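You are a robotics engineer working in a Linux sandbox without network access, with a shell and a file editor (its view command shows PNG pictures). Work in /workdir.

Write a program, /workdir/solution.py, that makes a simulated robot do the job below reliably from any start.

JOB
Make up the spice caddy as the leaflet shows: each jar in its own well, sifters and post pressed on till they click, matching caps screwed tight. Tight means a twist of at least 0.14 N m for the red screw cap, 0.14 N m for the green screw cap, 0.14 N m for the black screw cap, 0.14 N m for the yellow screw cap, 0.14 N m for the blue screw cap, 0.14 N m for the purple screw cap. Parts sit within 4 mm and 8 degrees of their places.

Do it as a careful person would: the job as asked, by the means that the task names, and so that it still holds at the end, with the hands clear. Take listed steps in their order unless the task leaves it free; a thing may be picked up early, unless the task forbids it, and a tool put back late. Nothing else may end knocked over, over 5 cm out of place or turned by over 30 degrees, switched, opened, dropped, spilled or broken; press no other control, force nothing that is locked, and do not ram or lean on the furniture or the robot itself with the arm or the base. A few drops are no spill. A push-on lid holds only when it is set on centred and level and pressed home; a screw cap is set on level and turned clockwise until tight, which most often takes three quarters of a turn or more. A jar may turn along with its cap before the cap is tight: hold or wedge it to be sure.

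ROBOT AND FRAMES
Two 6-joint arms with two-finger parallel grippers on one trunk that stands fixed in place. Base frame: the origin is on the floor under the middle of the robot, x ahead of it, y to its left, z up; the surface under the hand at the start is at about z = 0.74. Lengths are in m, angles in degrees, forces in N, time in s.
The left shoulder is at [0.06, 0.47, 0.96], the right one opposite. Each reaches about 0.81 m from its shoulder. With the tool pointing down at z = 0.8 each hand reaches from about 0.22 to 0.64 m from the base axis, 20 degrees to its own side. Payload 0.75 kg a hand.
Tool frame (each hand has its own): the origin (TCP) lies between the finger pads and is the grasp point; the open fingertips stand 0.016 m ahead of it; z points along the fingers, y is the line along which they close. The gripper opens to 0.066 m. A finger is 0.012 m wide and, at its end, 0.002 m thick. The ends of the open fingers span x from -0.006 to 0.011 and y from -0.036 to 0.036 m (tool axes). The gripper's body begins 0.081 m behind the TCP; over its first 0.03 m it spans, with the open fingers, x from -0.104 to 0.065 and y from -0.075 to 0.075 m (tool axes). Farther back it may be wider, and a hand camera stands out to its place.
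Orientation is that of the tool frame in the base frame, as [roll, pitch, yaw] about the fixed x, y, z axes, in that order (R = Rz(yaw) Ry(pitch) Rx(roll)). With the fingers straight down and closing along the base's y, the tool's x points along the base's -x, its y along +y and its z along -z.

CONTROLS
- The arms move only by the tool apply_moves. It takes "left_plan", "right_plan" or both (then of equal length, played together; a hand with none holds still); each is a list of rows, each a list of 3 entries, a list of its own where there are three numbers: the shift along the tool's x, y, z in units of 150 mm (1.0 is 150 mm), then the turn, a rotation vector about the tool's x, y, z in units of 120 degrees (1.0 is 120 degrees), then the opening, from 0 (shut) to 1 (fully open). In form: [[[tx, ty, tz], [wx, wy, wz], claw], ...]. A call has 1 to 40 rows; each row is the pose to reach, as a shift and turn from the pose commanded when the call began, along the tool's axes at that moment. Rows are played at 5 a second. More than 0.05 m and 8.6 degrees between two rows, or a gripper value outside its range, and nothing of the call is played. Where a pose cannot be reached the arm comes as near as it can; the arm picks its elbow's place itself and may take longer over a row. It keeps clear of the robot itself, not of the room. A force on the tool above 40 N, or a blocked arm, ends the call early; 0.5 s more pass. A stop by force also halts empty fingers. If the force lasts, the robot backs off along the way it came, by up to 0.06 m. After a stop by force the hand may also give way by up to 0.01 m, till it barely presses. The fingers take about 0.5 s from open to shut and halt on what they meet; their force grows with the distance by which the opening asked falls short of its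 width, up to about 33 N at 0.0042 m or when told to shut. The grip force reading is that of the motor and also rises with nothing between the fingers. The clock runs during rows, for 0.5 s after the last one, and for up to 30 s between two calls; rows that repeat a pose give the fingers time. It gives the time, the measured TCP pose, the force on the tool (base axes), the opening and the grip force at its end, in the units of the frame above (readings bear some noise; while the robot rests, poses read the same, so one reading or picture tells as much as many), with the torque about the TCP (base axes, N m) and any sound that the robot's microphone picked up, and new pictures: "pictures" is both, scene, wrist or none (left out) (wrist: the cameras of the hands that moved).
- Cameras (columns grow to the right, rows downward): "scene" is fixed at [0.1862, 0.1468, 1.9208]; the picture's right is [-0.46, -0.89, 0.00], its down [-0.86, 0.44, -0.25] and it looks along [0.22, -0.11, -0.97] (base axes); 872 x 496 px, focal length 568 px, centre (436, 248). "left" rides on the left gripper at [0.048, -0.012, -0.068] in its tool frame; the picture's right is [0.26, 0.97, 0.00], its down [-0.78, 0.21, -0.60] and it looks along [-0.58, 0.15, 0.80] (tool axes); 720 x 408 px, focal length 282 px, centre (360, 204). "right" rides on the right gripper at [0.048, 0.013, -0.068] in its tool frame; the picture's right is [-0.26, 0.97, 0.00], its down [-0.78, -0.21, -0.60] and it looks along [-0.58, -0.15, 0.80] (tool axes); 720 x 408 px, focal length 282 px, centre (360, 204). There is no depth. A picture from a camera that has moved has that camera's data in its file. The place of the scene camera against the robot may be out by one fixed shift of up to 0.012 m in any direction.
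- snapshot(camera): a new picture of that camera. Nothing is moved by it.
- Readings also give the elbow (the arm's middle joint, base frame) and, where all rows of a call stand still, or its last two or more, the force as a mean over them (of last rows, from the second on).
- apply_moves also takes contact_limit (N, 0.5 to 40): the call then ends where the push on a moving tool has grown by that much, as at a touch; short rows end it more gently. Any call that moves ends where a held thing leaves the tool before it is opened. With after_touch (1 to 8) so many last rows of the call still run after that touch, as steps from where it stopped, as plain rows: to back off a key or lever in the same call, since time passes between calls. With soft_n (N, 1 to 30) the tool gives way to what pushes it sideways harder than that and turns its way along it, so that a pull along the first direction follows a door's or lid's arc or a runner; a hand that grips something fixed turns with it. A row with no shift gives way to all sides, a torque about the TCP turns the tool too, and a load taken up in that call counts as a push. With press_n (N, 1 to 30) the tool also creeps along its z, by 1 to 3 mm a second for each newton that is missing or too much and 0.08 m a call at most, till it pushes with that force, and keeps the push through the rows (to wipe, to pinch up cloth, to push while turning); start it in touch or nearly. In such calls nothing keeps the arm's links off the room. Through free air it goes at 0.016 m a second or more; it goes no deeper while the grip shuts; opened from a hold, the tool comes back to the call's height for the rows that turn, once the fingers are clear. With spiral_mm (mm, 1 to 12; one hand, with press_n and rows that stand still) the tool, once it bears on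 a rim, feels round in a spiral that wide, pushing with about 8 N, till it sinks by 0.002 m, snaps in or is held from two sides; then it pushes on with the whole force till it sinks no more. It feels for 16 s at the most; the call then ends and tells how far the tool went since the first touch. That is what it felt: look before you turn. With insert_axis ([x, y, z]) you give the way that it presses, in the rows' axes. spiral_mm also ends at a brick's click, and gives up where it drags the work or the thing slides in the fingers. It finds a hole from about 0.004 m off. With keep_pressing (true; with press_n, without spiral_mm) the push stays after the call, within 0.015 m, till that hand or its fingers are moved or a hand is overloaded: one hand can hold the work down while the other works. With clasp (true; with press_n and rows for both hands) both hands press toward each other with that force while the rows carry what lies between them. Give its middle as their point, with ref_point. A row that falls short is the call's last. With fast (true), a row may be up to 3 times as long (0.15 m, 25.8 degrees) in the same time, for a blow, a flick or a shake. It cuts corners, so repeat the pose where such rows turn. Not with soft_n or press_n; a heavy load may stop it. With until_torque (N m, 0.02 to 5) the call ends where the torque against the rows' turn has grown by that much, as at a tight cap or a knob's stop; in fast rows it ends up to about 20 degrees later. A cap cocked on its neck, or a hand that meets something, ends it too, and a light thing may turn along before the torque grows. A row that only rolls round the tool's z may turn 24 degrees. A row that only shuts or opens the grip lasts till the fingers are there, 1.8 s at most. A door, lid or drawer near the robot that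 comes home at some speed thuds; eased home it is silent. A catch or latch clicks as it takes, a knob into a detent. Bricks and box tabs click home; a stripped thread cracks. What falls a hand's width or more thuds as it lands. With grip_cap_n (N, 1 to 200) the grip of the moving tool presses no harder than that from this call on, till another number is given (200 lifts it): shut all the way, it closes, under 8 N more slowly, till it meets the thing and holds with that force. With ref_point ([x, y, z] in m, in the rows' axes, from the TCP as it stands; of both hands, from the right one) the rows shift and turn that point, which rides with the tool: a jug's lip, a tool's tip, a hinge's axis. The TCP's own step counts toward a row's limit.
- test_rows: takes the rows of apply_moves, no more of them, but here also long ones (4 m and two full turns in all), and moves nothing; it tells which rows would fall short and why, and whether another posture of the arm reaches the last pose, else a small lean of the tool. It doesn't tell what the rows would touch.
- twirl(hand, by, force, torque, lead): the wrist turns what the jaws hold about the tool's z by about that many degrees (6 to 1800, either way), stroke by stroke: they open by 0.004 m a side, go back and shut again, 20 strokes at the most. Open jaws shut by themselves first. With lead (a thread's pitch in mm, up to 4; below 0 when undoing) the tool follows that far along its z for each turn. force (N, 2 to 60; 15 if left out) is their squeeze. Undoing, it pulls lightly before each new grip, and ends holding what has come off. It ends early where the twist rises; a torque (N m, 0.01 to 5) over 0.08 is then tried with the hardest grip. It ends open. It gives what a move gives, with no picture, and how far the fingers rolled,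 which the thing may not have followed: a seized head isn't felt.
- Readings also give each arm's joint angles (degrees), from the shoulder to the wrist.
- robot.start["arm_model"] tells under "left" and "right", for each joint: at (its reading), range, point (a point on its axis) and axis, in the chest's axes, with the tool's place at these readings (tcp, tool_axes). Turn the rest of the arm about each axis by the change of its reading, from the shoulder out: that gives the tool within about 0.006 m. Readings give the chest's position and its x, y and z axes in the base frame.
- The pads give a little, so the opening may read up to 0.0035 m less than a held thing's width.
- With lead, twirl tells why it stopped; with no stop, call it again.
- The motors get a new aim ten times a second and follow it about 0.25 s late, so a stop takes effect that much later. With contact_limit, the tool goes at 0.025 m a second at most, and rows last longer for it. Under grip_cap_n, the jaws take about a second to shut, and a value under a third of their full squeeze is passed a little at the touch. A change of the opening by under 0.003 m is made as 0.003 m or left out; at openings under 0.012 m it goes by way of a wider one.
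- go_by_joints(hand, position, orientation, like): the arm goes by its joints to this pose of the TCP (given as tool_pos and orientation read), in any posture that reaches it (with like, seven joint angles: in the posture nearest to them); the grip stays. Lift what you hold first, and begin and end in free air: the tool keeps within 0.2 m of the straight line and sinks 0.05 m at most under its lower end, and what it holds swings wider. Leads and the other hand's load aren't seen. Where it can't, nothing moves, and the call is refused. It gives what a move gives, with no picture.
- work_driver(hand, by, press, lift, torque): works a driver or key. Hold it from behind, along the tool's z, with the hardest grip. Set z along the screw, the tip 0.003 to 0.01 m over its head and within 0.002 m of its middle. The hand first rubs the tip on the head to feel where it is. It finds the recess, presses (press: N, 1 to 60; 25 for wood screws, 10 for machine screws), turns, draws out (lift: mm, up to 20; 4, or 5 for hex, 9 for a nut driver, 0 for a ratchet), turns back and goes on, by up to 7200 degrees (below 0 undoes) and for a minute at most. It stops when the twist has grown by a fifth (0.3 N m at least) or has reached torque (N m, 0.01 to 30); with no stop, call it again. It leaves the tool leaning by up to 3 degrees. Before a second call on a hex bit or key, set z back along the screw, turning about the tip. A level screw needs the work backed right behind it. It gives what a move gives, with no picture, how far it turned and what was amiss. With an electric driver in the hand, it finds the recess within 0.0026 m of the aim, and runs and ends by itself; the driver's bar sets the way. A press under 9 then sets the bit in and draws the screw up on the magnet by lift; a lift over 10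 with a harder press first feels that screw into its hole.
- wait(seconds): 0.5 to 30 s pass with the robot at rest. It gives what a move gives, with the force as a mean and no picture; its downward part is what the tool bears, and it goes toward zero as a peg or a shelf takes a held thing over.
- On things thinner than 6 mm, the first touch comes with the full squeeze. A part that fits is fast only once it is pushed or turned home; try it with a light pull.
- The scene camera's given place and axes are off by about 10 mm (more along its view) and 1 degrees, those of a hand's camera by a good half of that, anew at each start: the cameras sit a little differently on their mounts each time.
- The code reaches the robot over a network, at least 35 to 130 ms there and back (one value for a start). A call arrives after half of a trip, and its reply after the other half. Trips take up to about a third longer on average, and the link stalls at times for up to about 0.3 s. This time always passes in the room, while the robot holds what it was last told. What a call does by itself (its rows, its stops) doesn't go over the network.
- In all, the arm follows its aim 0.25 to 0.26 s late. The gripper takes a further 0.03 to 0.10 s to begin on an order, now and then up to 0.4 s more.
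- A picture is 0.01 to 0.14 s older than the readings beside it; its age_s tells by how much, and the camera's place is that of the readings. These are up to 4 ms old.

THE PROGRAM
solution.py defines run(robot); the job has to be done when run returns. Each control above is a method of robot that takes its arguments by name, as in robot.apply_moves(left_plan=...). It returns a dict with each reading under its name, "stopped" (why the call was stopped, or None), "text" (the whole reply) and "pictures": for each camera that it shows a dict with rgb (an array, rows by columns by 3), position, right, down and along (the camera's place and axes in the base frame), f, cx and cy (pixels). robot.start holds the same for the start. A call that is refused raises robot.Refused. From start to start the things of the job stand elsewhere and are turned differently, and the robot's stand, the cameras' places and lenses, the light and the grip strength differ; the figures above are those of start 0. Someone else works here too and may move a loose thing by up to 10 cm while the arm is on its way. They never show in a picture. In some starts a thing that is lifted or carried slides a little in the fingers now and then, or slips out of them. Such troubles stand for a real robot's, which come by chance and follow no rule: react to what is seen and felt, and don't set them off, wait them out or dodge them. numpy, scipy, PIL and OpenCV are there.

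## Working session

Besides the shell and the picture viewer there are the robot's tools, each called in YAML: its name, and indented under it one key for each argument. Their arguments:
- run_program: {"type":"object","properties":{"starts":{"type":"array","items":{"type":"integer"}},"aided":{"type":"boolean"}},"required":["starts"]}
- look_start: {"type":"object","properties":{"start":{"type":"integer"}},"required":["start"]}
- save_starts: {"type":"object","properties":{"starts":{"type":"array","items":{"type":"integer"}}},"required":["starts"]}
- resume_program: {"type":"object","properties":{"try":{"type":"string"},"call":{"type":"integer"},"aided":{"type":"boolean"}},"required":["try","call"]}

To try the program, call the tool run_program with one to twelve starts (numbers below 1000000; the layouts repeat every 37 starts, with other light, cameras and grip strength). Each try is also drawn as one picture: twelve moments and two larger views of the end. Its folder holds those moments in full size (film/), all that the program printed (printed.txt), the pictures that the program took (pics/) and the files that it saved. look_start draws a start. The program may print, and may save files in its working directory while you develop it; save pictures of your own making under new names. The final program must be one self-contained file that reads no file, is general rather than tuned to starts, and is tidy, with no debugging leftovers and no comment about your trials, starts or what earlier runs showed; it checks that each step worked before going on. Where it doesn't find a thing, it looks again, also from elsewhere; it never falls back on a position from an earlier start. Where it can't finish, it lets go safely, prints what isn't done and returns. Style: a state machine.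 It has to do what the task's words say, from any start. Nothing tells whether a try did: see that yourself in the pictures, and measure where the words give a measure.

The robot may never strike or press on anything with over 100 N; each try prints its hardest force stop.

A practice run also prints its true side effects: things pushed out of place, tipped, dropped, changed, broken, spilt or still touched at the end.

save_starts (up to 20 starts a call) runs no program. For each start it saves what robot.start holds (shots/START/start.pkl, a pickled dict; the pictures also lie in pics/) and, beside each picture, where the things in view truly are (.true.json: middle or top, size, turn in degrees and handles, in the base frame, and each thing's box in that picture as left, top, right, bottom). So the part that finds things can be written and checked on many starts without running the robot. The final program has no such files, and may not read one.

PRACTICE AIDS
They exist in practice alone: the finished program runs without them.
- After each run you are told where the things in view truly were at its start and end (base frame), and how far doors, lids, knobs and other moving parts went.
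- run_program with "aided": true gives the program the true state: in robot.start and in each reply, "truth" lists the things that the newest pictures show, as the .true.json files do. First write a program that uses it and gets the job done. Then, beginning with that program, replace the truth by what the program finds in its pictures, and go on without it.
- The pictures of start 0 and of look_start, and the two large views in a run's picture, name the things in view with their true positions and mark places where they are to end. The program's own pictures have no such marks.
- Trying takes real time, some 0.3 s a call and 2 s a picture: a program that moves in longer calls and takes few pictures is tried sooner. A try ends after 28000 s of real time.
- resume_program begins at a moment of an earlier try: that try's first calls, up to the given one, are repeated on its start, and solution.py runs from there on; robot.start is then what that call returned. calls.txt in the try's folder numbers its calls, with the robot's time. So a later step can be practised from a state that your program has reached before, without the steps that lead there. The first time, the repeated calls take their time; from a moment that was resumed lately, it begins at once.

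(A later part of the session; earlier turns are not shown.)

```bash
cd /workdir && cat src/g_scout.py src/e_arm.py
```

```text
# ---------------------------------------------------------------- looking around

MOST_VIEWS = 60
SLIPS = (((-8, -4, 0, 4, 8), (0,), (0, .004, .008)),
         ((-24, -12, 0, 12, 24), (-.006, 0, .006), (-.004, .004, .012, .02)))


def glances(points):
    """Points to be seen, each from four sides: the points and the directions to see them from."""
    sides = unit(turn(2, np.arange(4) * np.pi / 2 + np.pi / 4)[:, :, 0] + UP * 0.9)
    return np.repeat(points, 4, 0), np.tile(sides, (len(points), 1))


def features_of(part):
    """The points that tell a part's pose, and the directions to see them from."""
    if part.kind == "jar":
        faces = spun(part.pose, 4)
        points = np.r_[grid((-.016, 0, .016), (-LABEL_OUT,), (LABEL_HEIGHT,)), grid((-.014, .014), (.01,), (JAR_TOP,))]
        return carry(faces, points).reshape(-1, 3), np.repeat(unit(1.1 * UP - faces[:, :3, 1]), len(points), 0)
    if part.kind == "caddy":
        points, sides = glances(np.array([(part.pose @ layout)[:3, 2] for _, layout in prints_of("caddy", "")]))
    else:
        points, sides = glances(carry(part.pose, hull_of(part.kind)[::5]))
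    return points, unit(sides + 0.7 * UP)


def sight_of(view, cameras, points, sides, free):
    """How well cameras like the view's, at these poses, would show each point from its side."""
    pixels = np.int32(np.clip(view.project(inv(cameras), points), 0, np.array(free.shape[::-1]) - 1))
    rays = cameras[:, None, :3, 3] - points
    distance = norm(rays, axis=2)
    facing = np.maximum(0, (rays * sides).sum(2) / distance)
    return free[pixels[..., 1], pixels[..., 0]] * facing ** 4 * np.minimum(1, 0.18 / distance) ** 3


def vantages(room, arm, targets, seen, lowest, near, haste):
    """Postures from which the arm's camera adds most to what the seen views show of the targets."""
    (points, sides), chance, count, load = targets, room.chance, 2500, load_of(arm)
    shown = sum((sight_of(v, v.camera[None], points, sides, v.free)[0] for v in seen), np.zeros(len(points)))
    wanted, free = np.exp(-3 * (shown - shown.min())), cv2.erode(arm.last_view.free, np.ones((21, 21)))
    picked = chance.choice(len(points), count, p=wanted / wanted.sum())
    eyes = points[picked] + unit(sides[picked] + chance.normal(0, 0.35, (count, 3))) * chance.uniform(0.14, 0.3, (count, 1))
    rotations = pointing(*chance.uniform((-np.pi, 0, -np.pi), (np.pi, rad(40), np.pi), (count, 3)).T)
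    poses = frame(rotations, eyes - rotations @ arm.mount[:3, 3])
    poses[:, 2, 3] = np.maximum(poses[:, 2, 3], lowest)
    joints = arm.joints_for(poses)
    joints = joints[(joint_room(joints) > rad(6)) & (abs(joints[:, 3]) < rad(70))][:500]
    gains = sight_of(arm.last_view, arm.tool_at(joints) @ arm.mount, points, sides, free) @ wanted
    joints = joints[np.argsort(-gains / (1 + haste * abs(joints - near).max(1)))][:150]
    return joints[room.clearance(arm, joints, WIDEST, load=load) > 0.025][:4]


def slips_of(arm, pitches, shifts, depths):
    """How the held part may sit in the tool after a slip."""
    spin, cant = rad({"cap": (10, 0), "jar": (0, 7)}.get(arm.held.kind, (0, 0)))
    return [frame(turn(1, pitch) @ turn(0, k * cant), (x, 0, z)) @ arm.in_hand @ frame(turn(2, k * spin))
            for pitch, x, z, k in grid(rad(pitches), shifts, depths, (-1, 0, 1) if spin or cant else (0,))]


def borne_out(fit):
    """Whether the views show the part where the fit has it."""
    if fit.kind == "caddy":
        return fit.prints > (1.4 if fit.moved < 0.005 else 2.4)
    prints = fit.prints / fit.prints_due if fit.prints_due else 0.5
    return (fit.edges + 2.3) / (fit.edges_due + 5) + 0.35 * prints > 0.69


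class Scout:
    """Moves the arms about the room and keeps what is known of it up to date."""

    def __init__(self, room, arms):
        self.room, self.arms, self.at_work = room, arms, set(arms)
        self.views, self.sightings = [], []

    def unseen(self):
        return [p for p in self.room.loose if p.pose is None and all(arm.held is not p for arm in self.arms)]

    def missing(self):
        return [p for p in self.unseen() if not p.given_up]

    def lowest(self):
        """How low a hand may cross the table."""
        return max([0.0] + [TABLE + PAD + min(HEIGHTS[p.kind] + 0.05, 0.175) for p in self.unseen()]
                   + [min(p.last_seen[2] + HEIGHTS[p.kind] / 2 + 0.04, 0.99) for p in self.unseen() if p.last_seen is not None])

    def park(self, arm):
        if arm in self.at_work:
            rest = frame(pointing(0), arm.shoulder * (1, 0.93, 1) + (0.24, 0, 0.07))
            self.follow_route(arm, arm.joints_for(rest))
            self.at_work.remove(arm)

    def follow_route(self, arm, joints):
        path = route(self.room, arm, joints, self.lowest())
        if path is None:
            raise Trouble("there is no clear way")
        arm.follow(path)
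        arm.resync()

    def travel(self, arm, joints):
        """Takes an arm to a posture, the other one being out of its way."""
        for other in self.arms:
            if other is not arm:
                self.park(other)
        self.at_work.add(arm)
        self.follow_route(arm, joints)

    def look(self, arm, targets, seen, near=None, haste=0.15):
        """A new view that adds to the seen ones."""
        for joints in vantages(self.room, arm, targets, seen, self.lowest(), arm.read if near is None else near, haste):
            if route(self.room, arm, joints, self.lowest()) is not None:
                self.travel(arm, joints)
                break
        view = arm.view()
        if arm.held:
            view.mask(load_of(arm))
        return view

    def calibrate_on_caddy(self, arm):
        """Views the caddy from all round, to learn where it is and what the arm's readings are out by."""
        caddy, seen, count = self.room.caddy, [], 0
        while count < 8:
            if len(seen) > 20:
                raise Trouble("the caddy is not to be seen")
            targets = features_of(caddy) if caddy.pose is not None else glances(grid((.42, .58), (-.1, .05, .2), (TABLE,)))
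            seen.append(self.look(arm, targets, seen, haste=0.0))
            fit = find_caddy(seen[-1])
            if fit:
                count += 1
                self.sightings.append((0, fit.evidence[0]))
                guess = caddy.pose if caddy.pose is not None else on_table(fit.pose)
                caddy.pose, = calibrate(self.arms, [guess], self.sightings)
            D("cal", arm.side, fit and round(fit.prints, 1), deg(arm.read).round(), deg(arm.errors[:6]).round(1))  #D
        self.views += seen
        for view in self.views:
            view.place()

    def scan(self, arm, spots, count):
        """Adds views of those spots of the table that are open to view."""
        room = self.room
        covered = np.min([distance_to(p.kind, carry(inv(p.pose), spots)) for p in (room.caddy, room.leaflet)], 0) < 0
        for _ in range(0 if covered.all() else count):
            self.views = self.views[-MOST_VIEWS:] + [self.look(arm, glances(spots[~covered]), self.views)]

    def scan_side(self, arm, count):
        across = np.arange(0.05, 0.69, 0.06) if arm.side == "left" else np.arange(0.05, -0.56, -0.06)
        self.scan(arm, grid(np.arange(0.27, 0.76, 0.06), across, (TABLE + 0.03,)), count)

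    def find_prints(self):
        for part in self.missing():
            others = [p for p in self.room.things() if p.kind != "leaflet"]
            fit = part.kind != "post" and find_by_print(self.views, part.kind, part.name, others)
            if fit:
                part.pose = self.room.settled(part.kind, fit.pose)
                D("found", part, fit)  #D

    def find_post(self):
        room, post = self.room, self.room.part("post", "")
        fit = post in self.missing() and find_post(self.views, room.things(), (room.front, room.wall))
        if fit:
            post.pose = room.settled("post", fit.pose)
            D("found", post, fit)  #D

    def map_room(self):
        """Calibrates on all the parts found so far, then makes out the table, the pads and the leaflet."""
        room, sightings = self.room, []
        parts = [p for p in room.things() if prints_of(p.kind, p.name)]
        fits = [Fit(self.views, p.kind, p.name, p.pose, spread=FLAT if p is room.caddy else LOOSE) for p in parts]
        for index, fit in enumerate(fits):
            sightings += [(index, e.of_prints()) for e in fit.evidence if e.prints > 0.3]
        for part, pose in zip(parts, calibrate(self.arms, [fit.pose for fit in fits], sightings)):
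            part.pose = pose
        for view in self.views:
            view.place()
        room.front, room.wall = edges = find_table_edges(self.views, parts)
        colours = table_map(self.views, PAD, parts, edges)
        room.pads, leaflet = [Part("pad", pose=pose) for pose in find_pads(colours)], find_leaflet(colours)
        if leaflet is not None:
            room.leaflet.pose = leaflet
        for part in parts[1:]:
            part.pose = room.settled(part.kind, part.pose)
        D("room", np.round(edges, 3), len(room.pads), leaflet is not None and leaflet[:2, 3].round(3), room)  #D

    def update(self, part, views, spread=RESTING):
        """Refines a part's pose if the views show it about where it was; gives the fit, else None."""
        prior = levelled(part.pose) if part.kind in ("sifter", "cap") and tilt_of(part.pose) < 8 else part.pose
        fit = best_fit(views, part, [prior], 9, spread)
        if not borne_out(fit):
            fit = best_fit(views, part, spun(prior, 36 if part.kind == "cap" else 1), 20, spread)
        if part.kind == "caddy" and not borne_out(fit):
            afresh = find_caddy(views[-1])
            fit = best_fit(views, part, [on_table(afresh.pose)], 9, spread) if afresh else fit
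        D(" update", part, fit, "moved", ((fit.pose - part.pose)[:3, 3] * 1e3).round(1))  #D
        if not borne_out(fit):
            return None
        if part.kind == "caddy":
            self.room.move_caddy(fit.pose)
        part.pose = fit.pose
        return fit

    def measure(self, arm, part, views, near, spread):
        """Adds views till the part is measured from two sides; gives whether it is there at all."""
        for _ in range(4):
            views.append(self.look(arm, features_of(part), views, near, haste=0.6))
            fit = len(views) > 1 and self.update(part, views, spread)
            if fit and fit.witnesses > 1 and (part.kind != "caddy" or fit.prints > 4):
                break
        return bool(fit)

    def examine(self, arm, part, views=(), near=None, spread=RESTING):
        """Measures a part afresh; one that is not there, nor has gone along with the caddy, goes missing."""
        room, near = self.room, arm.read if near is None else near
        if self.measure(arm, part, list(views), near, spread):
            return
        if room.on_caddy(part):
            if not self.measure(arm, room.caddy, [], near, RESTING):
                raise Trouble("the caddy is not where it was")
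            if part is room.caddy or self.measure(arm, part, [], near, spread):
                return
        if not part.done:
            part.lose()
        raise Trouble(f"the {part} is not where it was")

    def check_hold(self, arm):
        """Measures how the held part sits in the fingers; gives False for a jar that hides its labels."""
        view, part = arm.view(), arm.held
        axis = unit(arm.in_hand[:3, 2] * (1, 0, 1))
        axes, before = view.tool @ frame(turn(1, np.arctan2(axis[0], axis[2]))), view.tool @ arm.in_hand
        due = evidence_of(view, part.kind, part.name, before, 2)
        if part.kind == "jar" and not due.prints_due and due.edges_due < 20:
            return False
        fit = max((best_fit([view], part, [before], reach, HELD, axes) for reach in (2, 6)), key=by_support)
        if part.kind == "cap" and not fit.prints:
            by_outline = best_fit([view], Part("cap"), [before], 3, HELD, axes)
            fit = max(by_outline, best_fit([view], part, spun(by_outline.pose, 72), 3, HELD, axes), key=by_support)
        for ranges in SLIPS:
            if fit.outline < 0.7 or not fit.witnesses:
                slipped = best_fit([view], part, view.tool @ slips_of(arm, *ranges), 6, HELD, axes)
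                fit = slipped if slipped.witnesses and slipped.support > fit.support + 0.2 else fit
        D(" hold", part, fit, "slid", (to_twist(inv(view.tool) @ fit.pose @ inv(arm.in_hand)) * np.repeat([57.3, 1e3], 3)).round(1), arm.width)  #D
        if not (fit.outline > 0.3 if part.kind == "post" else fit.witnesses and borne_out(fit)):
            raise Trouble(f"the {part} is not to be seen in the hand")
        arm.in_hand = inv(view.tool) @ fit.pose
        return True


# ---------------------------------------------------------------- arms

# What an arm's readings may be out by: its joints, its camera's mount and its base.
ERROR_SPREAD = np.array([.016, .008, .008, .05, .025, .035, .007, .007, .007, .004, .004, .006,
                         .004, .007, 1e-5, .004, .003, .002])
PLAY, SAG = rad([0.5, 1.45, 0.8, 0.15, 0, 0.5]) / 2, rad([0, -0.35, 0, 0, 0, 0])
STIFFNESS = np.array([2, 4.7, 3.5, 1.6, 1.6, 0.5]) / rad(1)
WIDEST = 0.066
TCP, FINGERTIP = np.zeros(3), np.array([0.003, 0, 0.016])


class Trouble(Exception):
    """A step did not work out; the job takes stock and tries again."""


def between(first, last, count):
    """Poses evenly spaced on the straight way from one to another, both included."""
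    spin = to_rotvec(last[:3, :3] @ first[:3, :3].T)
    return np.array([frame(from_rotvec(spin * t) @ first[:3, :3], first[:3, 3] + (last - first)[:3, 3] * t)
                     for t in np.linspace(0, 1, count)])


def resampled(points, lengths):
    """The polyline cut into equal pieces no longer than 1, given the lengths of its sections."""
    run = np.r_[0, np.cumsum(lengths + 1e-9)]
    at = np.linspace(0, run[-1], int(run[-1]) + 2)
    return np.transpose([np.interp(at, run, column) for column in np.transpose(points)])


def in_steps(path, step):
    return resampled(path, abs(np.diff(path, axis=0)).max(1) / step)


class Arm:
    """One arm, steered by its joint readings so as to make up for its play and softness."""

    def __init__(self, robot, side):
        self.robot, self.side, self.shoulder = robot, side, SHOULDERS[side]
        self.errors = np.zeros(len(ERROR_SPREAD))
        self.claw, self.held, self.in_hand, self.sounds = 1.0, None, None, ""
        self.shunned, self.way_back, self.wedging = [], None, False
        self.note(robot.start)
        self.aim, self.bias = self.read, SAG
        picture = robot.start["pictures"][side]
        u, _, v = np.linalg.svd(np.c_[picture["right"], picture["down"], picture["along"]])
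        self.given_mount = inv(forward(side, self.read)) @ frame(u @ v, picture["position"])
        self.last_view = View(self, picture)

    def note(self, reply):
        roll, pitch, yaw = rad(reply[self.side + "_orientation"])
        rotation = turn(2, yaw) @ turn(1, pitch) @ turn(0, roll)
        self.read = inverse(self.side, frame(rotation, reply[self.side + "_tool_pos"]))
        self.force, self.twist = np.array(reply[self.side + "_contact_force"]), reply[self.side + "_ft_torque"][2]
        self.width = reply[self.side + "_width"]
        self.sounds += str(reply.get("heard") or "")
        self.reply = reply  #D

    def base(self, errors):
        return shift(*self.shoulder) @ from_twist(errors[12:]) @ shift(*-self.shoulder)

    def camera_at(self, read, errors):
        return self.base(errors) @ forward(self.side, read + errors[:6]) @ self.given_mount @ from_twist(errors[6:12])

    def tool_at(self, read):
        return self.base(self.errors) @ forward(self.side, read + self.errors[:6])

    def joints_for(self, pose):
        return inverse(self.side, inv(self.base(self.errors)) @ pose) - self.errors[:6]

    def reaches(self, pose):
        return joint_room(self.joints_for(pose)) > 0

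    def within_reach(self, pose):
        """The pose, drawn in level toward the shoulder if it is too far away."""
        wrist = carry(pose, -UP * HAND) - self.shoulder
        excess = norm(wrist[:2]) - np.sqrt(max(0.596 ** 2 - wrist[2] ** 2, 0))
        return shift(*-unit(wrist[:2]) * max(excess, 0)) @ pose

    @property
    def mount(self):
        return self.given_mount @ from_twist(self.errors[6:12])

    @property
    def pose(self):
        return self.tool_at(self.read)

    @property
    def clicked(self):
        """Whether something has clicked home, and has not popped off again."""
        return max(self.sounds.rfind("snap"), self.sounds.rfind("click")) > self.sounds.rfind("pop")

    @property
    def slack(self):
        return np.clip(self.aim - self.read - self.bias, -PLAY, PLAY)

    def jacobian(self, point):
        """How each joint turns the tool and moves a point that rides with it (base axes)."""
        here, moved = self.pose, self.tool_at(self.read + np.eye(6) * 1e-5)
        return 1e5 * np.transpose([np.r_[to_rotvec(m[:3, :3] @ here[:3, :3].T), carry(m - here, point)] for m in moved])

    def play(self, aims, **options):
        """Sends joint aims as rows. Any stop but the one asked for is trouble."""
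        steps = inv(forward(self.side, self.aim)) @ forward(self.side, np.array(aims))
        twists = np.unwrap([to_twist(step) for step in steps], axis=0)
        rows = [[(t[3:] / 0.15).tolist(), (deg(t[:3]) / 120).tolist(), self.claw] for t in twists]
        reply = self.robot.apply_moves(**{self.side + "_plan": rows}, **options)
        self.note(reply)
        first, self.aim = self.aim, self.read if reply["stopped"] else aims[-1]
        if reply["stopped"] and "torque" not in reply["stopped"]:
            path = in_steps(np.r_[[first], aims] - self.bias, rad(0.5))
            reached = norm(path - self.read, axis=1).argmin()
            self.way_back = path[max(0, reached - 12):reached + 1][::-1]
            raise Trouble(reply["stopped"])
        return reply

    def sweep(self, aims, step=0.04):
        """Goes through joint aims in rows of at most step (m)."""
        aims = in_steps(np.r_[[self.aim], aims], rad(1))
        poses = forward(self.side, aims)
        change = np.diff(poses, axis=0)
        rows = resampled(aims, np.maximum(norm(change[:, :3, 3], axis=1) / step,
                                          norm(change[:, :3, :3], axis=(1, 2)) / rad(8.2) / np.sqrt(2)))[1:]
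        for part in np.array_split(rows, (len(rows) + 20) // 21):
            self.play(part)

    def learn(self, motion, gain):
        """Updates how far the aims must lie beyond the readings, given which way each joint ran."""
        miss = self.aim - self.read - self.bias
        self.bias = self.bias + gain * (miss - np.where(motion != 0, motion * PLAY, np.clip(miss, -PLAY, PLAY)))

    def follow(self, path, step=0.04):
        path = in_steps(np.r_[[self.read], path], rad(0.5))
        slacks = [self.slack]
        for motion in np.diff(path, axis=0):
            slacks.append(np.clip(slacks[-1] + 2 * motion, -PLAY, PLAY))
        self.sweep((path + self.bias + slacks)[1:], step)
        if abs(self.read - path[-1]).max() > rad(7):
            D("short", deg(self.read - path[-1]).round(1), self.reply["text"][:300])  #D
            self.aim, self.bias = self.read, SAG
            raise Trouble("the arm fell short")
        motion = path[-1] - path[max(-len(path), -8)]
        self.learn(np.sign(motion) * (abs(motion) > rad(0.3)), 0.5)

    def resync(self):
        """In free air, a large bias means that the commanded pose is not where it is thought to be."""
        if abs(self.bias - SAG)[[0, 1, 2, 4]].max() > rad(2):
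            D("resync", deg(self.bias).round(1))  #D
            self.aim, self.bias = self.aim - self.bias + SAG, SAG

    def glide(self, goal, step=0.025):
        path = self.joints_for(between(self.pose, self.within_reach(goal), 8)[1:])
        self.follow(np.clip(path, JOINT_LOW - rad(3), JOINT_HIGH + rad(3)), step)

    def nudge(self, goal, point, way, push=0.0):
        """One small step, made with as few of the big joints as will do; gives how far it is meant to go."""
        before, slack, slopes = self.read, self.slack, self.jacobian(point)
        wanted, best = self.joints_for(goal) - before, (np.inf,)
        weighted = np.r_[slopes[:3] / rad(0.8), (np.eye(3) - 0.75 * np.outer(way, way)) @ slopes[3:] / 0.0003]
        for big in grid((0, 1), (0, 1), (0, 1)):
            motion = np.linalg.lstsq(weighted * np.r_[big, 1, 1, 1], weighted @ wanted, rcond=1e-4)[0]
            unrest = big @ np.where((motion * slack)[:3] < 0, 1.5, 0.3)
            best = min(best, (norm(weighted @ (motion - wanted)) ** 2 + unrest, motion), key=by_cost)
        motion = best[1]
        self.sweep([before + motion + self.bias + np.clip(slack + 12 * motion, -PLAY, PLAY)
                    + push * way @ slopes[3:] / STIFFNESS], 0.009)
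        if not push:
            self.learn(np.sign(self.read - before) * (abs(self.read - before) > rad(0.15)), 0.3)
        return way @ slopes[3:] @ motion

    def creep(self, goal, way, point=TCP, tolerance=0.0015, longest=0.02, depth=0.001):
        """Steps along way to the goal, keeping a point on the line; gives how far short it stalled."""
        def offsets():
            error = carry(goal - self.pose, point)
            return error @ way, norm(error - error @ way * way)

        push, (ahead, aside) = 0.0, offsets()
        trace = []  #D
        for count in range(16):
            in_line = aside < tolerance * max(1, count / 8)
            if (ahead < depth and in_line) or push > 6:
                break
            step = min(max(ahead * 0.6, 0.003), ahead, longest) if in_line else min((ahead - 0.001) / 2, longest)
            step = max(step, 0.0016) if in_line else max(step, min(0, ahead + 0.002))
            meant = self.nudge(shift(*way * (step - ahead)) @ goal, point, way, push)
            before, (ahead, aside) = ahead, offsets()
            stuck = meant > 0.0007 and before - ahead < meant / 4
            push = (push + (4 if self.force @ way < -7 else 1.5)) * stuck
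            trace.append("%.1f/%.1f" % (ahead * 1e3, aside * 1e3))  #D
        D("  creep", *trace, self.force.round())  #D
        return ahead

    def press(self, force, point=TCP):
        """Bears straight down with about that force (N) from where the tool is."""
        load = -force * self.jacobian(point)[5] / STIFFNESS
        self.sweep([self.read + self.bias + load + np.sign(load) * PLAY * (0, 1, 1, 0, 0, 0)], 0.01)

    def ease_off(self):
        """Stops pushing, and goes a little way back if something stopped the last move."""
        way_back, self.way_back, self.bias = self.way_back, None, SAG
        if way_back is None:
            self.press(0)
        else:
            self.follow(way_back, 0.012)

    def roll_to(self, angle, step=10, **options):
        """Turns the last joint alone, by step degrees a row; gives whether that was stopped."""
        ends = np.array([self.aim, np.r_[self.aim[:5], angle]])
        return bool(self.play(in_steps(ends, rad(step))[1:], **options)["stopped"])

    def open_to(self, width):
        claw, self.claw = self.claw, float(min(1, width / WIDEST))
        if claw != self.claw:
            self.play([self.aim])

    def view(self):
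        picture = self.play([self.aim], pictures="wrist")["pictures"][self.side]
        self.last_view = View(self, picture)
        return self.last_view
```

```bash
cd /workdir && cat src/f_plan.py
```

```text
# ---------------------------------------------------------------- the room

# Solids of each kind of thing: middle, half size and the radius of the upright edges.
SOLIDS = {
    "jar": [((0, 0, JAR_BODY / 2), (JAR_HALF, JAR_HALF, JAR_BODY / 2), .004), ((0, 0, .093), (.019, .019, .011), .019)],
    "sifter": [((0, 0, SIFTER_TOP / 2), (SIFTER_RADIUS, SIFTER_RADIUS, SIFTER_TOP / 2), SIFTER_RADIUS)],
    "cap": [((0, 0, CAP_TOP / 2), (CAP_RADIUS, CAP_RADIUS, CAP_TOP / 2), CAP_RADIUS)],
    "post": [((0, 0, .014), (.016, .016, .014), .016), ((0, 0, .07), (.009, .009, .05), .009),
             ((0, 0, .13), (.016, .016, .014), .016)],
    "caddy": [((0, 0, CADDY_TOP / 2), (*CADDY_HALF, CADDY_TOP / 2), 0), ((0, 0, PIN_TOP / 2), (.006, .006, PIN_TOP / 2), 0)],
    "pad": [((0, 0, 0), (*PAD_HALF, PAD - 0.003), .012)],
    "leaflet": [((.12 + x / 2, 0, z / 2), (.12 - x / 2, LEAFLET_HALF[1] + .015, z / 2), 0)
                for z in (.03, .06, .09, .13, .18, .26) for x in [0.85 * (z - .03) * np.tan(LEAFLET_LEAN)]],
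}
TALLEST = TABLE + PAD + JAR_TOP
SIGHT = 0.08
MOST_FAILURES, MOST_MOVES = 8, 10
SEAT_HEIGHT = {"jar": WELL_FLOOR, "sifter": 0.095, "cap": -0.006, "post": CADDY_TOP}
FLAT_WITHIN = {"jar": 5, "sifter": 10, "cap": 8, "post": 2}


def box_distance(points, middle, half, corner=0.0):
    beyond = abs(points - middle) - half + (corner, corner, 0)
    level = norm(np.maximum(beyond[..., :2], 0), axis=-1) + np.minimum(beyond[..., :2].max(-1), 0) - corner
    height = beyond[..., 2]
    return np.hypot(np.maximum(level, 0), np.maximum(height, 0)) + np.minimum(np.maximum(level, height), 0)


def distance_to(kind, points):
    return np.min([box_distance(points, *solid) for solid in SOLIDS[kind]], 0)


class Part:
    """A thing on the table; its pose is None while it is in a hand or not known.

    It is home once it has clicked or come tight, and done once that has been checked.
    """

    def __init__(self, kind, name="", pose=None):
        self.kind, self.name, self.pose = kind, name, pose
        self.last_seen, self.home, self.done = None, False, False
        self.moves, self.failures, self.trouble = 0, 0, ""

    def __str__(self):
        return f"{self.name.lower()} {self.kind}".strip()

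    @property
    def step(self):
        """The leaflet's step in which the part is fitted."""
        return 2 + (self.name in SPICES[3:]) if self.kind == "jar" else {"sifter": 4, "cap": 5, "post": 6}[self.kind]

    @property
    def given_up(self):
        return self.failures > MOST_FAILURES or self.moves > MOST_MOVES

    @property
    def centre(self):
        return centre_of(self.kind, self.pose)

    def lose(self):
        self.last_seen, self.pose = self.centre, None


class Room:
    """What is known of the table and the things on it."""

    def __init__(self, fitter):
        self.fitter, self.front, self.wall = fitter, 0.2, 0.59
        self.chance = np.random.default_rng(0)
        self.caddy, self.leaflet, self.pads = Part("caddy"), Part("leaflet", pose=shift(0.66, 0.08, TABLE)), []
        self.loose = [Part(kind, name) for kind in ("jar", "sifter", "cap") for name in SPICES] + [Part("post")]

    def part(self, kind, name):
        return next(p for p in self.loose if (p.kind, p.name) == (kind, name))

    def base_of(self, part):
        """The thing that a part is fitted to."""
        below = {"sifter": "jar", "cap": "sifter"}.get(part.kind)
        return self.part(below, part.name) if below else self.caddy

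    def seat_of(self, part):
        """The pose in which a part is let go of; a cap has yet to be screwed down from there."""
        place = WELLS[part.name] if part.kind == "jar" else TCP
        return levelled(self.base_of(part).pose @ shift(*place + UP * SEAT_HEIGHT[part.kind]))

    def on_caddy(self, part):
        return part.pose is not None and (abs(carry(inv(self.caddy.pose), part.centre)[:2]) < CADDY_HALF).all()

    def on_seat(self, part):
        """Whether the part is on its seat, though perhaps not yet home."""
        return part.done or (self.is_due(part) and tilt_of(part.pose) < 20
                             and norm((part.pose - self.seat_of(part))[:3, 3]) < 0.012)

    def is_due(self, part):
        return not part.done and not part.given_up and (self.base_of(part).done or self.base_of(part) is self.caddy)

    def move_caddy(self, pose):
        for part in filter(self.on_caddy, self.loose):
            part.pose = pose @ inv(self.caddy.pose) @ part.pose
        self.caddy.pose = pose

    def settled(self, kind, pose):
        """The pose, put flat on the table or pad if it all but is."""
        flat = levelled(pose)
        gap = TABLE + floor_of(kind, flat) - self.ground(centre_of(kind, flat))
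        return shift(z=-gap) @ flat if abs(gap) < 0.004 and abs(pose[2, :3]).max() > np.cos(rad(FLAT_WITHIN[kind])) else pose

    def things(self, without=()):
        return [p for p in (self.caddy, self.leaflet, *self.loose) if p.pose is not None and p not in without]

    def distances(self, points, without=(), ground=True):
        """From each point to the nearest obstacle, up to SIGHT. The table may be all but touched."""
        x, y, z = np.moveaxis(points, -1, 0)
        fixed = [np.full(x.shape, SIGHT), self.wall + 0.004 - y,
                 box_distance(points, (self.front, self.wall, 1.015), (0.265, 0.052, 0.02)),
                 box_distance(points, (0, 0, 0), (0.175, 1, 0.845)),
                 *(box_distance(points, shoulder, (0.07, 0.07, 0.12), 0.07) for shoulder in SHOULDERS.values()),
                 np.maximum(y - self.wall + TABLE_WIDTH + 0.05, z - TALLEST)]
        nearest = np.min(fixed + [z - TABLE + 0.003] * ground, 0)
        for thing in self.things(without) + self.pads * ground:
            size = SIGHT + max(norm(np.abs(middle) + half) for middle, half, _ in SOLIDS[thing.kind])
            near = (abs(x - thing.pose[0, 3]) < size) & (abs(y - thing.pose[1, 3]) < size) & (z < thing.pose[2, 3] + size)
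            if near.any():
                nearest[near] = np.minimum(nearest[near], distance_to(thing.kind, carry(inv(thing.pose), points[near])))
        return nearest

    def clearance(self, arm, joints, opening, without=(), load=None, ground=True):
        """How near the arm comes to anything at each posture; load holds points that ride with the tool."""
        points, radii = arm_points(arm, joints, opening, load)
        return (self.distances(points, without, ground) - radii).min(-1)

    def ground(self, points, near=0.0):
        """The height of the table or pad under points."""
        under = [distance_to("pad", carry(inv(pad.pose), points) * (1, 1, 0)) < near for pad in self.pads]
        return TABLE + PAD * np.any(under + [np.zeros(points.shape[:-1], bool)], 0)


@lru_cache(None)
def hand_model(wedging):
    """Points on the hand (tool frame), how each goes along y with the opening, and their radii.

    Fingers that may wedge a neighbour aside count as being as thin as their tips.
    """
    sections = np.array(FINGER_SECTIONS)[::-1]
    sections[:, 3] = np.maximum(sections[:, 3] - 0.014 * wedging, sections[-1, 3])
    finger = []
    for z in (.016, .009, .001, -.008, -.018, -.029, -.041, -.055, -.069):
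        low, high, thick = (np.interp(z, sections[:, 0], sections[:, k]) for k in (1, 2, 3))
        finger += [(low, 0, z), (high, 0, z), (low, .7 * thick, z), (high, .7 * thick, z), ((low + high) / 2, thick, z)]
    rim = grid(np.linspace(-1, 1, 5), np.linspace(-1, 1, 5), (0,))
    rim = rim[abs(rim).max(1) == 1]
    body = np.r_[grid((-.026, .026), np.linspace(-.06, .06, 9), (-.081,)),
                 grid(np.linspace(-.026, .026, 5), (-.075, .075), (-.081, -.104)),
                 rim * (.013, .036, 0) + (.053, 0, -.066), grid((.067,), (-.036, 0, .036), (-.095,)),
                 rim * (.021, .023, 0) + (-.083, 0, -.098), grid((-.104,), (-.023, 0, .023), (-.137,))]
    wrist = grid((0,), (0,), (-.125, -.16, -.2))
    counts = [len(finger), len(finger), len(body), len(wrist)]
    return (np.r_[finger, np.multiply(finger, (1, -1, 1)), body, wrist],
            np.repeat([0.5, -0.5, 0, 0], counts)[:, None] * (0, 1, 0), np.repeat([0, 0, 0, 0.036], counts))


def arm_points(arm, joints, opening, load=None):
    """Balls that cover the hand, its load and the forearm at each posture: middles and radii."""
    points, spread, radii = hand_model(arm.wedging)
    poses = arm.tool_at(joints)
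    wrist, elbow = carry(poses, -UP * HAND)[:, None], elbow_of(arm.side, joints)[:, None]
    groups = [carry(poses, points + spread * np.reshape(opening, (-1, 1, 1))),
              wrist + (elbow - wrist) * np.linspace(0.15, 1, 6)[:, None],
              carry(poses, np.zeros((0, 3)) if load is None else load)]
    return np.concatenate(groups, 1), np.r_[radii, np.full(6, 0.034), np.zeros(groups[2].shape[1])]


def load_of(arm):
    return carry(arm.in_hand, hull_of(arm.held.kind)) if arm.held else None


def route(room, arm, goal, lowest=0.0):
    """A clear path of joint readings to the goal's, no higher than it needs to be, or None."""
    ends, load, opening = np.array([arm.read, goal]), load_of(arm), max(arm.width, arm.claw * WIDEST)
    poses, at_ends = arm.tool_at(ends), room.clearance(arm, ends, opening, load=load)

    def climb(pose, height):
        top = arm.within_reach(shift(z=max(0, height - pose[2, 3])) @ pose)
        return arm.joints_for(between(pose, top, 4)[1:])

    def judged(vias):
        """How much clearance the path through the vias lacks, whether it is safe, and the path."""
        path = in_steps(np.r_[ends[:1], np.clip(vias, JOINT_LOW, JOINT_HIGH), ends[1:]], rad(1))
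        marks = carry(arm.tool_at(path), grid((-.1, .1), (0,), (0, .05)))
        travel = norm(np.diff(marks, axis=0), axis=2).max(1)
        samples = resampled(np.c_[path, np.r_[0, np.cumsum(travel)]], travel / 0.015)
        gone, clear = samples[:, 6], room.clearance(arm, samples[:, :6], opening, load=load)
        needed = np.minimum(0.022, np.minimum(at_ends[0] + gone * 0.1, at_ends[1] + gone[::-1] * 0.1) - 0.005)
        lack = np.maximum(0, needed - clear)
        return (lack ** 2).sum(), lack.max() < 0.014 and clear.min() > min(0.004, *at_ends) - 0.002, path, vias

    best = (np.inf,)
    heights = np.arange(max(poses[:, 2, 3].min(), lowest), 1.1, 0.03)
    for tucked, height in itertools.product((False, True), np.r_[heights, 1.1]):
        rise, fall = climb(poses[0], height), climb(poses[1], height)[::-1]
        middle = (rise[-1] + fall[0]) / 2
        if tucked:
            middle[1:5] = inverse(arm.side, frame(pointing(0), np.r_[arm.shoulder[:2] + (0.36, 0), height]))[1:5]
        best = min(best, judged(np.r_[rise, [middle], fall]), key=by_cost)
        if best[0] == 0:
            break
    for _ in range(250):
        if best[0] < 0.003 ** 2:
            break
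        bump = np.exp(-0.5 * ((np.arange(7) - room.chance.integers(7)) / room.chance.uniform(0.3, 1.5)) ** 2)
        best = min(best, judged(best[3] + np.outer(bump, room.chance.normal(0, rad([3, 3, 3, 7, 6, 10])))), key=by_cost)
    if best[0]:  #D
        D("route margin", round(best[0] ** .5, 4), best[1], _, at_ends.round(3), poses[:, :3, 3].round(2).tolist())  #D
    return best[2] if best[1] else None


# ---------------------------------------------------------------- grasps and places

class Grasps:
    """The ways to hold one kind of part: tool poses in its frame, openings and costs."""

    def __init__(self, kind):
        rows = []

        def add(spins, pitches, spot, pinch, width, cost, cants=(0,)):
            for spin, pitch, cant, spare in itertools.product(rad(spins), pitches, cants, (0.021, 0.01)):
                rotation = turn(2, spin) @ turn(1, np.pi - rad(pitch))
                square, canted = (frame(rotation @ turn(0, rad(c)), spot) @ shift(*-np.array(pinch)) for c in (0, cant))
                rows.append((canted, square, width, min(WIDEST, width + spare), pitch,
                             cost(pitch) + abs(cant) / 8 + (spare < 0.02) * 0.9))

        all_round, square_on = np.arange(0, 360, 15), np.arange(0, 360, 90)
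        leans = np.r_[0, np.kron((10, 20, 30, 39, 46, 54, 62, 70), (1, -1))]
        if kind == "jar":
            def awkward(pitch):
                return abs(pitch) / 40 + 2.5 * (-65 < pitch < 0)
            add(square_on, np.arange(-30, 31, 15), UP * 0.072, (-0.005, 0, 0), 2 * JAR_HALF, awkward)
            add(square_on, np.r_[-135:-29:15, 30:136:15], UP * 0.058, TCP, 2 * JAR_HALF, awkward, (0, 12, -12))
            add(square_on, np.arange(45, 136, 15), UP * 0.058, UP * 0.009, 2 * JAR_HALF, lambda p: 4 + p / 40)
            add(square_on, (-135, -120, -90, 90, 120, 135), UP * 0.024, TCP, 2 * JAR_HALF, lambda p: 7, (0, 12, -12))
        elif kind == "sifter":
            add(all_round, leans, UP * 0.0075, (0.0025, 0, 0.0112), 2 * SIFTER_RADIUS, lambda p: (p / 25) ** 2)
        elif kind == "cap":
            add(all_round, leans, UP * 0.015, (0.001, 0, 0.004), 2 * CAP_RADIUS, lambda p: (p / 25) ** 2)
        elif kind == "post":
            pitches = np.r_[-120:-14:15, 0:121:15]
            add(all_round, pitches, UP * 0.13, (0.001, 0, 0.004), 0.032, lambda p: abs(p) / 90 + 0.5 * (p < 0))
            for height, depth in itertools.product((0.05, 0.072), (0.003, 0.011)):
                add(all_round, pitches[abs(pitches) >= 60], UP * height, (0.002, 0, depth), 0.016, lambda p: 1 + 80 * depth)
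        else:
            add((90, 270), leans, (-0.04, -0.046, CADDY_TOP - 0.001), TCP, 0.035, lambda p: (p / 30) ** 2)
        self.poses, self.squared, self.widths, self.openings, self.pitches, self.costs = map(np.array, zip(*rows))


grasps_of = lru_cache(None)(Grasps)
BACK_OFF = {"jar": 0.065, "sifter": 0.04, "cap": 0.05, "post": 0.05, "caddy": 0.05}
SINK = {"jar": CADDY_TOP - WELL_FLOOR, "sifter": 0.009, "cap": 0.018, "post": PIN_TOP - CADDY_TOP, "caddy": 0.0}
HOVER = {"jar": 0.045, "sifter": 0.025, "cap": 0.034, "post": 0.115, "caddy": 0.012}
FITTING_PITCHES = {"jar": (0, 45), "sifter": (-30, 30), "cap": (-30, 30), "post": (-15, 15), "caddy": (-90, 90)}


def posture_cost(arm, poses):
    """Small for tool poses that the arm takes with ease, infinite for those it cannot take."""
    joints = arm.joints_for(poses)
    spare, lean = deg(joint_room(joints)), 180 - tilt_of(poses)
    cost = np.maximum(0, 1 - spare / 12) + (np.maximum(0, lean - 35) / 25) ** 2 + (joints[..., 3] / 2.5) ** 2
    cost += sum(2 * np.exp(-(norm(joints - posture, axis=-1) / rad(35)) ** 2) for posture in arm.shunned[-4:])
    return np.where((spare > 2) & (lean < 68), cost + 0.1 * abs(joints[..., 5]), np.inf)


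def crowding_cost(room, arm, poses, backs, openings, without):
    """The cost of coming near things on the straight ways between tool poses and poses farther back."""
    clear = np.min([room.clearance(arm, arm.joints_for(poses + (backs - poses) * t), openings, without, ground=False)
                    for t in (0, 0.3, 0.65, 1)], 0)
    points, radii = arm_points(arm, arm.joints_for(poses), openings)
    above = (points[..., 2] - radii - room.ground(points, 0.005)).min(1)
    under_sill = np.clip((points[..., 1].max(1) - room.wall + 0.07) / 0.03, 0, 1.5)
    cost = (np.maximum(0, 0.016 - clear) / 0.007) ** 2 + (np.maximum(0, 0.002 - above) / 0.003) ** 2 + under_sill
    return np.where((clear > 0.002) & (above > -0.001), cost, np.inf)


def best_of(room, arm, holds, goals, prices, rise, without):
    """The cheapest pair of a hold and a goal for a part, to be set down from rise above it."""
    poses = goals[None] @ holds[0][:, None]
    costs = holds[2][:, None] + prices + posture_cost(arm, poses)
    costs[~arm.reaches(shift(z=rise) @ poses)] = np.inf
    order, best = cheapest(costs.ravel(), 1200), (np.inf, 0, None)
    for start in range(0, len(order), 100):
        i, j = np.unravel_index(order[start:start + 100], costs.shape)
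        if costs[i[0], j[0]] >= best[0] - 0.1:
            break
        backs = shift(z=0.05) @ poses[i, j], poses[i, j] @ shift(z=-0.05)
        total = costs[i, j] + np.maximum(*(crowding_cost(room, arm, poses[i, j], back, holds[1][i] + 0.01, without)
                                           for back in backs))
        if total.min() < best[0]:
            best = total.min(), i[total.argmin()], goals[j[total.argmin()]]
    return best


def best_place(room, arm, part, holds, seat, avoid=()):
    """The cheapest way to put a part on its seat, or else down: (cost, hold's index, the part's pose).

    holds are tool poses in the part's frame, with the widths and the costs of these grips.
    """
    if seat is not None:
        goals = spun(seat, {"jar": 4, "caddy": 1}.get(part.kind, 24))
        beneath = [p for p in room.loose if p.done and p.name == part.name]
        return best_of(room, arm, holds, goals, 0, HOVER[part.kind] - 0.004, [part] + beneath)
    if part.kind in ("sifter", "cap"):
        return flat_place(room, arm, part, holds, avoid)
    best = (np.inf, 0, None)
    for places in (standing_places, lying_places):
        if best[0] > 8:
            best = min(best, best_of(room, arm, holds, *places(room, arm, part, avoid), 0.012, [part]), key=by_cost)
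    return best


def flat_place(room, arm, part, holds, avoid):
    """The cheapest way to put down a sifter or cap: flat, or rim first if the hand cannot lean that far."""
    tools = holds[0]
    pitches, middle = np.arctan2(tools[:, 2, 0], -tools[:, 2, 2]), frame(origin=centre_of(part.kind, inv(tools)))
    eased = tools @ middle @ frame(turn(1, np.clip(pitches, -rad(46), rad(46)) - pitches)) @ inv(middle)
    cost, i, flat = best_of(room, arm, (eased, *holds[1:]), *standing_places(room, arm, part, avoid), 0.012, [part])
    if flat is None:
        return cost, i, None
    pose = flat @ eased[i] @ inv(tools[i])
    return cost, i, shift(z=floor_of(part.kind, flat) - floor_of(part.kind, pose)) @ pose


def usable_grasps(room, arm, part, pose, among=slice(None)):
    """The indices and costs of the best grasps by which the arm can take the part at this pose."""
    grasps = grasps_of(part.kind)
    poses = pose @ grasps.poses
    backs = poses @ shift(z=-BACK_OFF[part.kind])
    costs = np.where(arm.reaches(backs), grasps.costs + posture_cost(arm, poses), np.inf)
    chosen = cheapest(costs, len(costs))[among]
    for some in np.array_split(chosen, len(chosen) // 150 + 1) if len(chosen) else ():
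        costs[some] += crowding_cost(room, arm, poses[some], backs[some], grasps.openings[some], [part])
    chosen = chosen[cheapest(costs[chosen], 80)]
    return chosen, costs[chosen]


def wedging_grasps(room, arm, part):
    arm.wedging = True
    found = usable_grasps(room, arm, part, part.pose)
    arm.wedging = False
    return found


def spun(poses, count):
    return (poses[..., None, :, :] @ frame(turn(2, np.arange(count) * 2 * np.pi / count))).reshape(-1, 4, 4)


def free_places(room, part, places, avoid):
    """The cost of the clutter round each pose of a part; infinite where it cannot rest."""
    core = carry(places, np.outer(np.linspace(0.15, 0.85, 3), UP) * HEIGHTS[part.kind])
    around = (core[:, :, None] + turn(2, np.arange(8) * np.pi / 4)[:, :, 0] * 0.034).reshape(len(core), -1, 3)
    free = np.min([room.distances(core, [part], ground=False)]
                  + [distance_to("caddy", carry(inv(pose), core)) - 0.015 for pose in avoid], 0).min(1)
    good = (free > 0.038) & (np.ptp(room.ground(around), axis=1) == 0) & (around[..., 0].min(1) > room.front)
    away = norm(core[:, 1] - part.last_seen, axis=1)
    return np.where(good, 40 * (SIGHT - free) + 0.5 * away + part.moves * (away < 0.05), np.inf)


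def cheapest(costs, count):
    return np.argsort(costs)[:min(count, np.isfinite(costs).sum())]


def table_spots(room, arm):
    spots = grid(np.arange(room.front + 0.04, 0.68, 0.02), np.arange(-0.4, room.wall - 0.085, 0.02), (TABLE,))
    spots = spots[norm((spots - arm.shoulder)[:, :2], axis=1) < 0.7]
    return np.c_[spots[:, :2], room.ground(spots)]


def standing_places(room, arm, part, avoid):
    """Free, level places from which the fitting hand can take the part upright: poses and costs."""
    places = frame(origin=table_spots(room, arm))
    radius = norm((places[:, :3, 3] - room.fitter.shoulder)[:, :2], axis=1)
    costs = (3 + free_places(room, part, places, avoid) + np.clip(12 * (radius - 0.5), 0, 3)
             + 20 * np.maximum(0, 0.33 - radius) + np.where((radius < 0.64) | (len(avoid) > 0), 0, np.inf))
    chosen, turns = cheapest(costs, 60)[::3], 16
    places, costs = spun(places[chosen], turns).reshape(-1, turns, 4, 4), costs[chosen, None] + np.zeros(turns)
    distinct = turns // 4 if part.kind == "jar" else 1
    for i, k in np.ndindex(len(places), distinct):
        taking = usable_grasps(room, room.fitter, part, places[i, k], slice(0, 120 // distinct, 5 - distinct))[1]
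        costs[i, k::distinct] += taking.min(initial=3 if len(avoid) else 12)
    return places.reshape(-1, 4, 4), costs.ravel()


def lying_places(room, arm, part, avoid):
    """Free places to lay the part down, best so that the fitting hand can take it slantwise by its top."""
    lying = frame(turn(1, -np.pi / 2), UP * hull_of(part.kind)[:, 0].max()) @ shift(z=-HEIGHTS[part.kind] / 2)
    grasps, spots, count = grasps_of(part.kind), table_spots(room, arm), 4 if part.kind == "jar" else 24
    from_above = (lying @ grasps.poses)[:, 2, 2] < 0.001 - np.sin(rad(grasps.pitches))
    poses, prices = [], []
    for heading in rad(np.arange(0, 360, 30)):
        places = frame(turn(2, heading), spots) @ lying
        clutter = free_places(room, part, places, avoid)
        places, clutter = places[np.isfinite(clutter)], clutter[np.isfinite(clutter)]
        for pitch, price in ((45, 6), (75, 13), (105, 18)):
            tools = places @ grasps.poses[np.where(from_above & (grasps.pitches == pitch), grasps.costs, np.inf).argmin()]
            backs = tools @ shift(z=-BACK_OFF[part.kind])
            costs = price + clutter + posture_cost(room.fitter, np.array([tools, backs])).mean(0)
            some = cheapest(costs, 30)
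            if len(some):
                costs = costs[some] + crowding_cost(room, room.fitter, tools[some], backs[some], 0.054, [part])
                poses += list(spun(places[some[cheapest(costs, 5)]], count))
                prices += list(np.repeat(costs[cheapest(costs, 5)], count))
    return np.reshape(poses, (-1, 4, 4)), np.array(prices)


def plan_move(room, arms, part, seat, avoid=()):
    """How to take the part to its seat, or else to a handier place: (arm, grasp's index, seat or None)."""
    grasps, plans = grasps_of(part.kind), []
    usable = [(arm, *usable_grasps(room, arm, part, part.pose)) for arm in arms]
    if part.failures and not any(len(chosen) for _, chosen, _ in usable):
        usable = [(arm, *wedging_grasps(room, arm, part)) for arm in arms]
    for to_seat in (True, False) if seat is not None else (False,):
        for arm, chosen, costs in (u for u in usable if len(u[1])):
            if to_seat:
                pitches = grasps.pitches[chosen]
                costs = np.where(pitches == np.clip(pitches, *FITTING_PITCHES[part.kind]), costs, np.inf)
            cost, i, _ = best_place(room, arm, part, (grasps.squared[chosen], grasps.widths[chosen], costs),
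                                    seat if to_seat else None, avoid)
            if np.isfinite(cost):
                plans.append((cost, arm, chosen[i], seat if to_seat else None))
        if part.kind == "caddy" or (plans and (part.moves or min(plan[0] for plan in plans) < 4)):
            break
    D("plans", str(part), [(round(float(c), 1), a.side, int(grasps.pitches[g]), s is not None) for c, a, g, s in plans])  #D
    return min(plans, key=by_cost)[1:] if plans else None


def well_reach(poses):
    """For caddy poses, the distance from the left shoulder to the farthest well."""
    return norm((carry(poses, list(WELLS.values())) - SHOULDERS["left"])[..., :2], axis=-1).max(-1)


WELL_REACH = 0.583


def caddy_berth(room):
    """Where to slide the caddy so that the left hand can point straight down at every well."""
    start, best = room.caddy.pose, (np.inf, None)
    yaw = yaw_of(start)
    options = grid(np.arange(room.front + 0.09, 0.56, 0.005), np.arange(-0.02, 0.26, 0.005),
                   yaw + np.clip(-np.pi / 2 - yaw, -rad(20), rad(20)) * np.array([0, 0.5, 1]))
    poses = frame(turn(2, options[:, 2]), np.c_[options[:, :2], np.full(len(options), TABLE)])
    rims = carry(poses, hull_of("caddy")[::2] * (1, 1, 0))
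    gaps = np.min([distance_to("pad", carry(inv(pad.pose), rims)).min(1) for pad in room.pads]
                  + [rims[..., 0].min(1) - room.front + 0.005], 0)
    costs = (10 * norm(poses[:, :3, 3] - start[:3, 3], axis=1) + abs(options[:, 2] - yaw) + 150 * np.maximum(0, 0.016 - gaps)
             + 150 * np.maximum(0, well_reach(poses) - WELL_REACH + 0.012))
    costs[(gaps < 0.002) | (well_reach(poses) > WELL_REACH)] = np.inf
    for k in np.argsort(costs)[:min(150, np.isfinite(costs).sum())]:
        cost = costs[k] + 0.4 * len(in_the_way(room, poses[k]))
        if cost < best[0]:
            best = cost, poses[k]
    return best[1]


def in_the_way(room, berth):
    """The loose parts that lie on the caddy, or that it would meet on its way to the berth."""
    track, parts = inv(between(room.caddy.pose, berth, 8)), []
    for part in room.loose:
        if part.pose is not None and not room.on_seat(part):
            gaps = distance_to("caddy", carry(track @ part.pose, hull_of(part.kind)) * (1, 1, 0) + UP * 0.02).min(1)
            if gaps.min() < np.clip(gaps[0] - 0.002, 0.004, 0.014):
                parts.append(part)
    return parts
```

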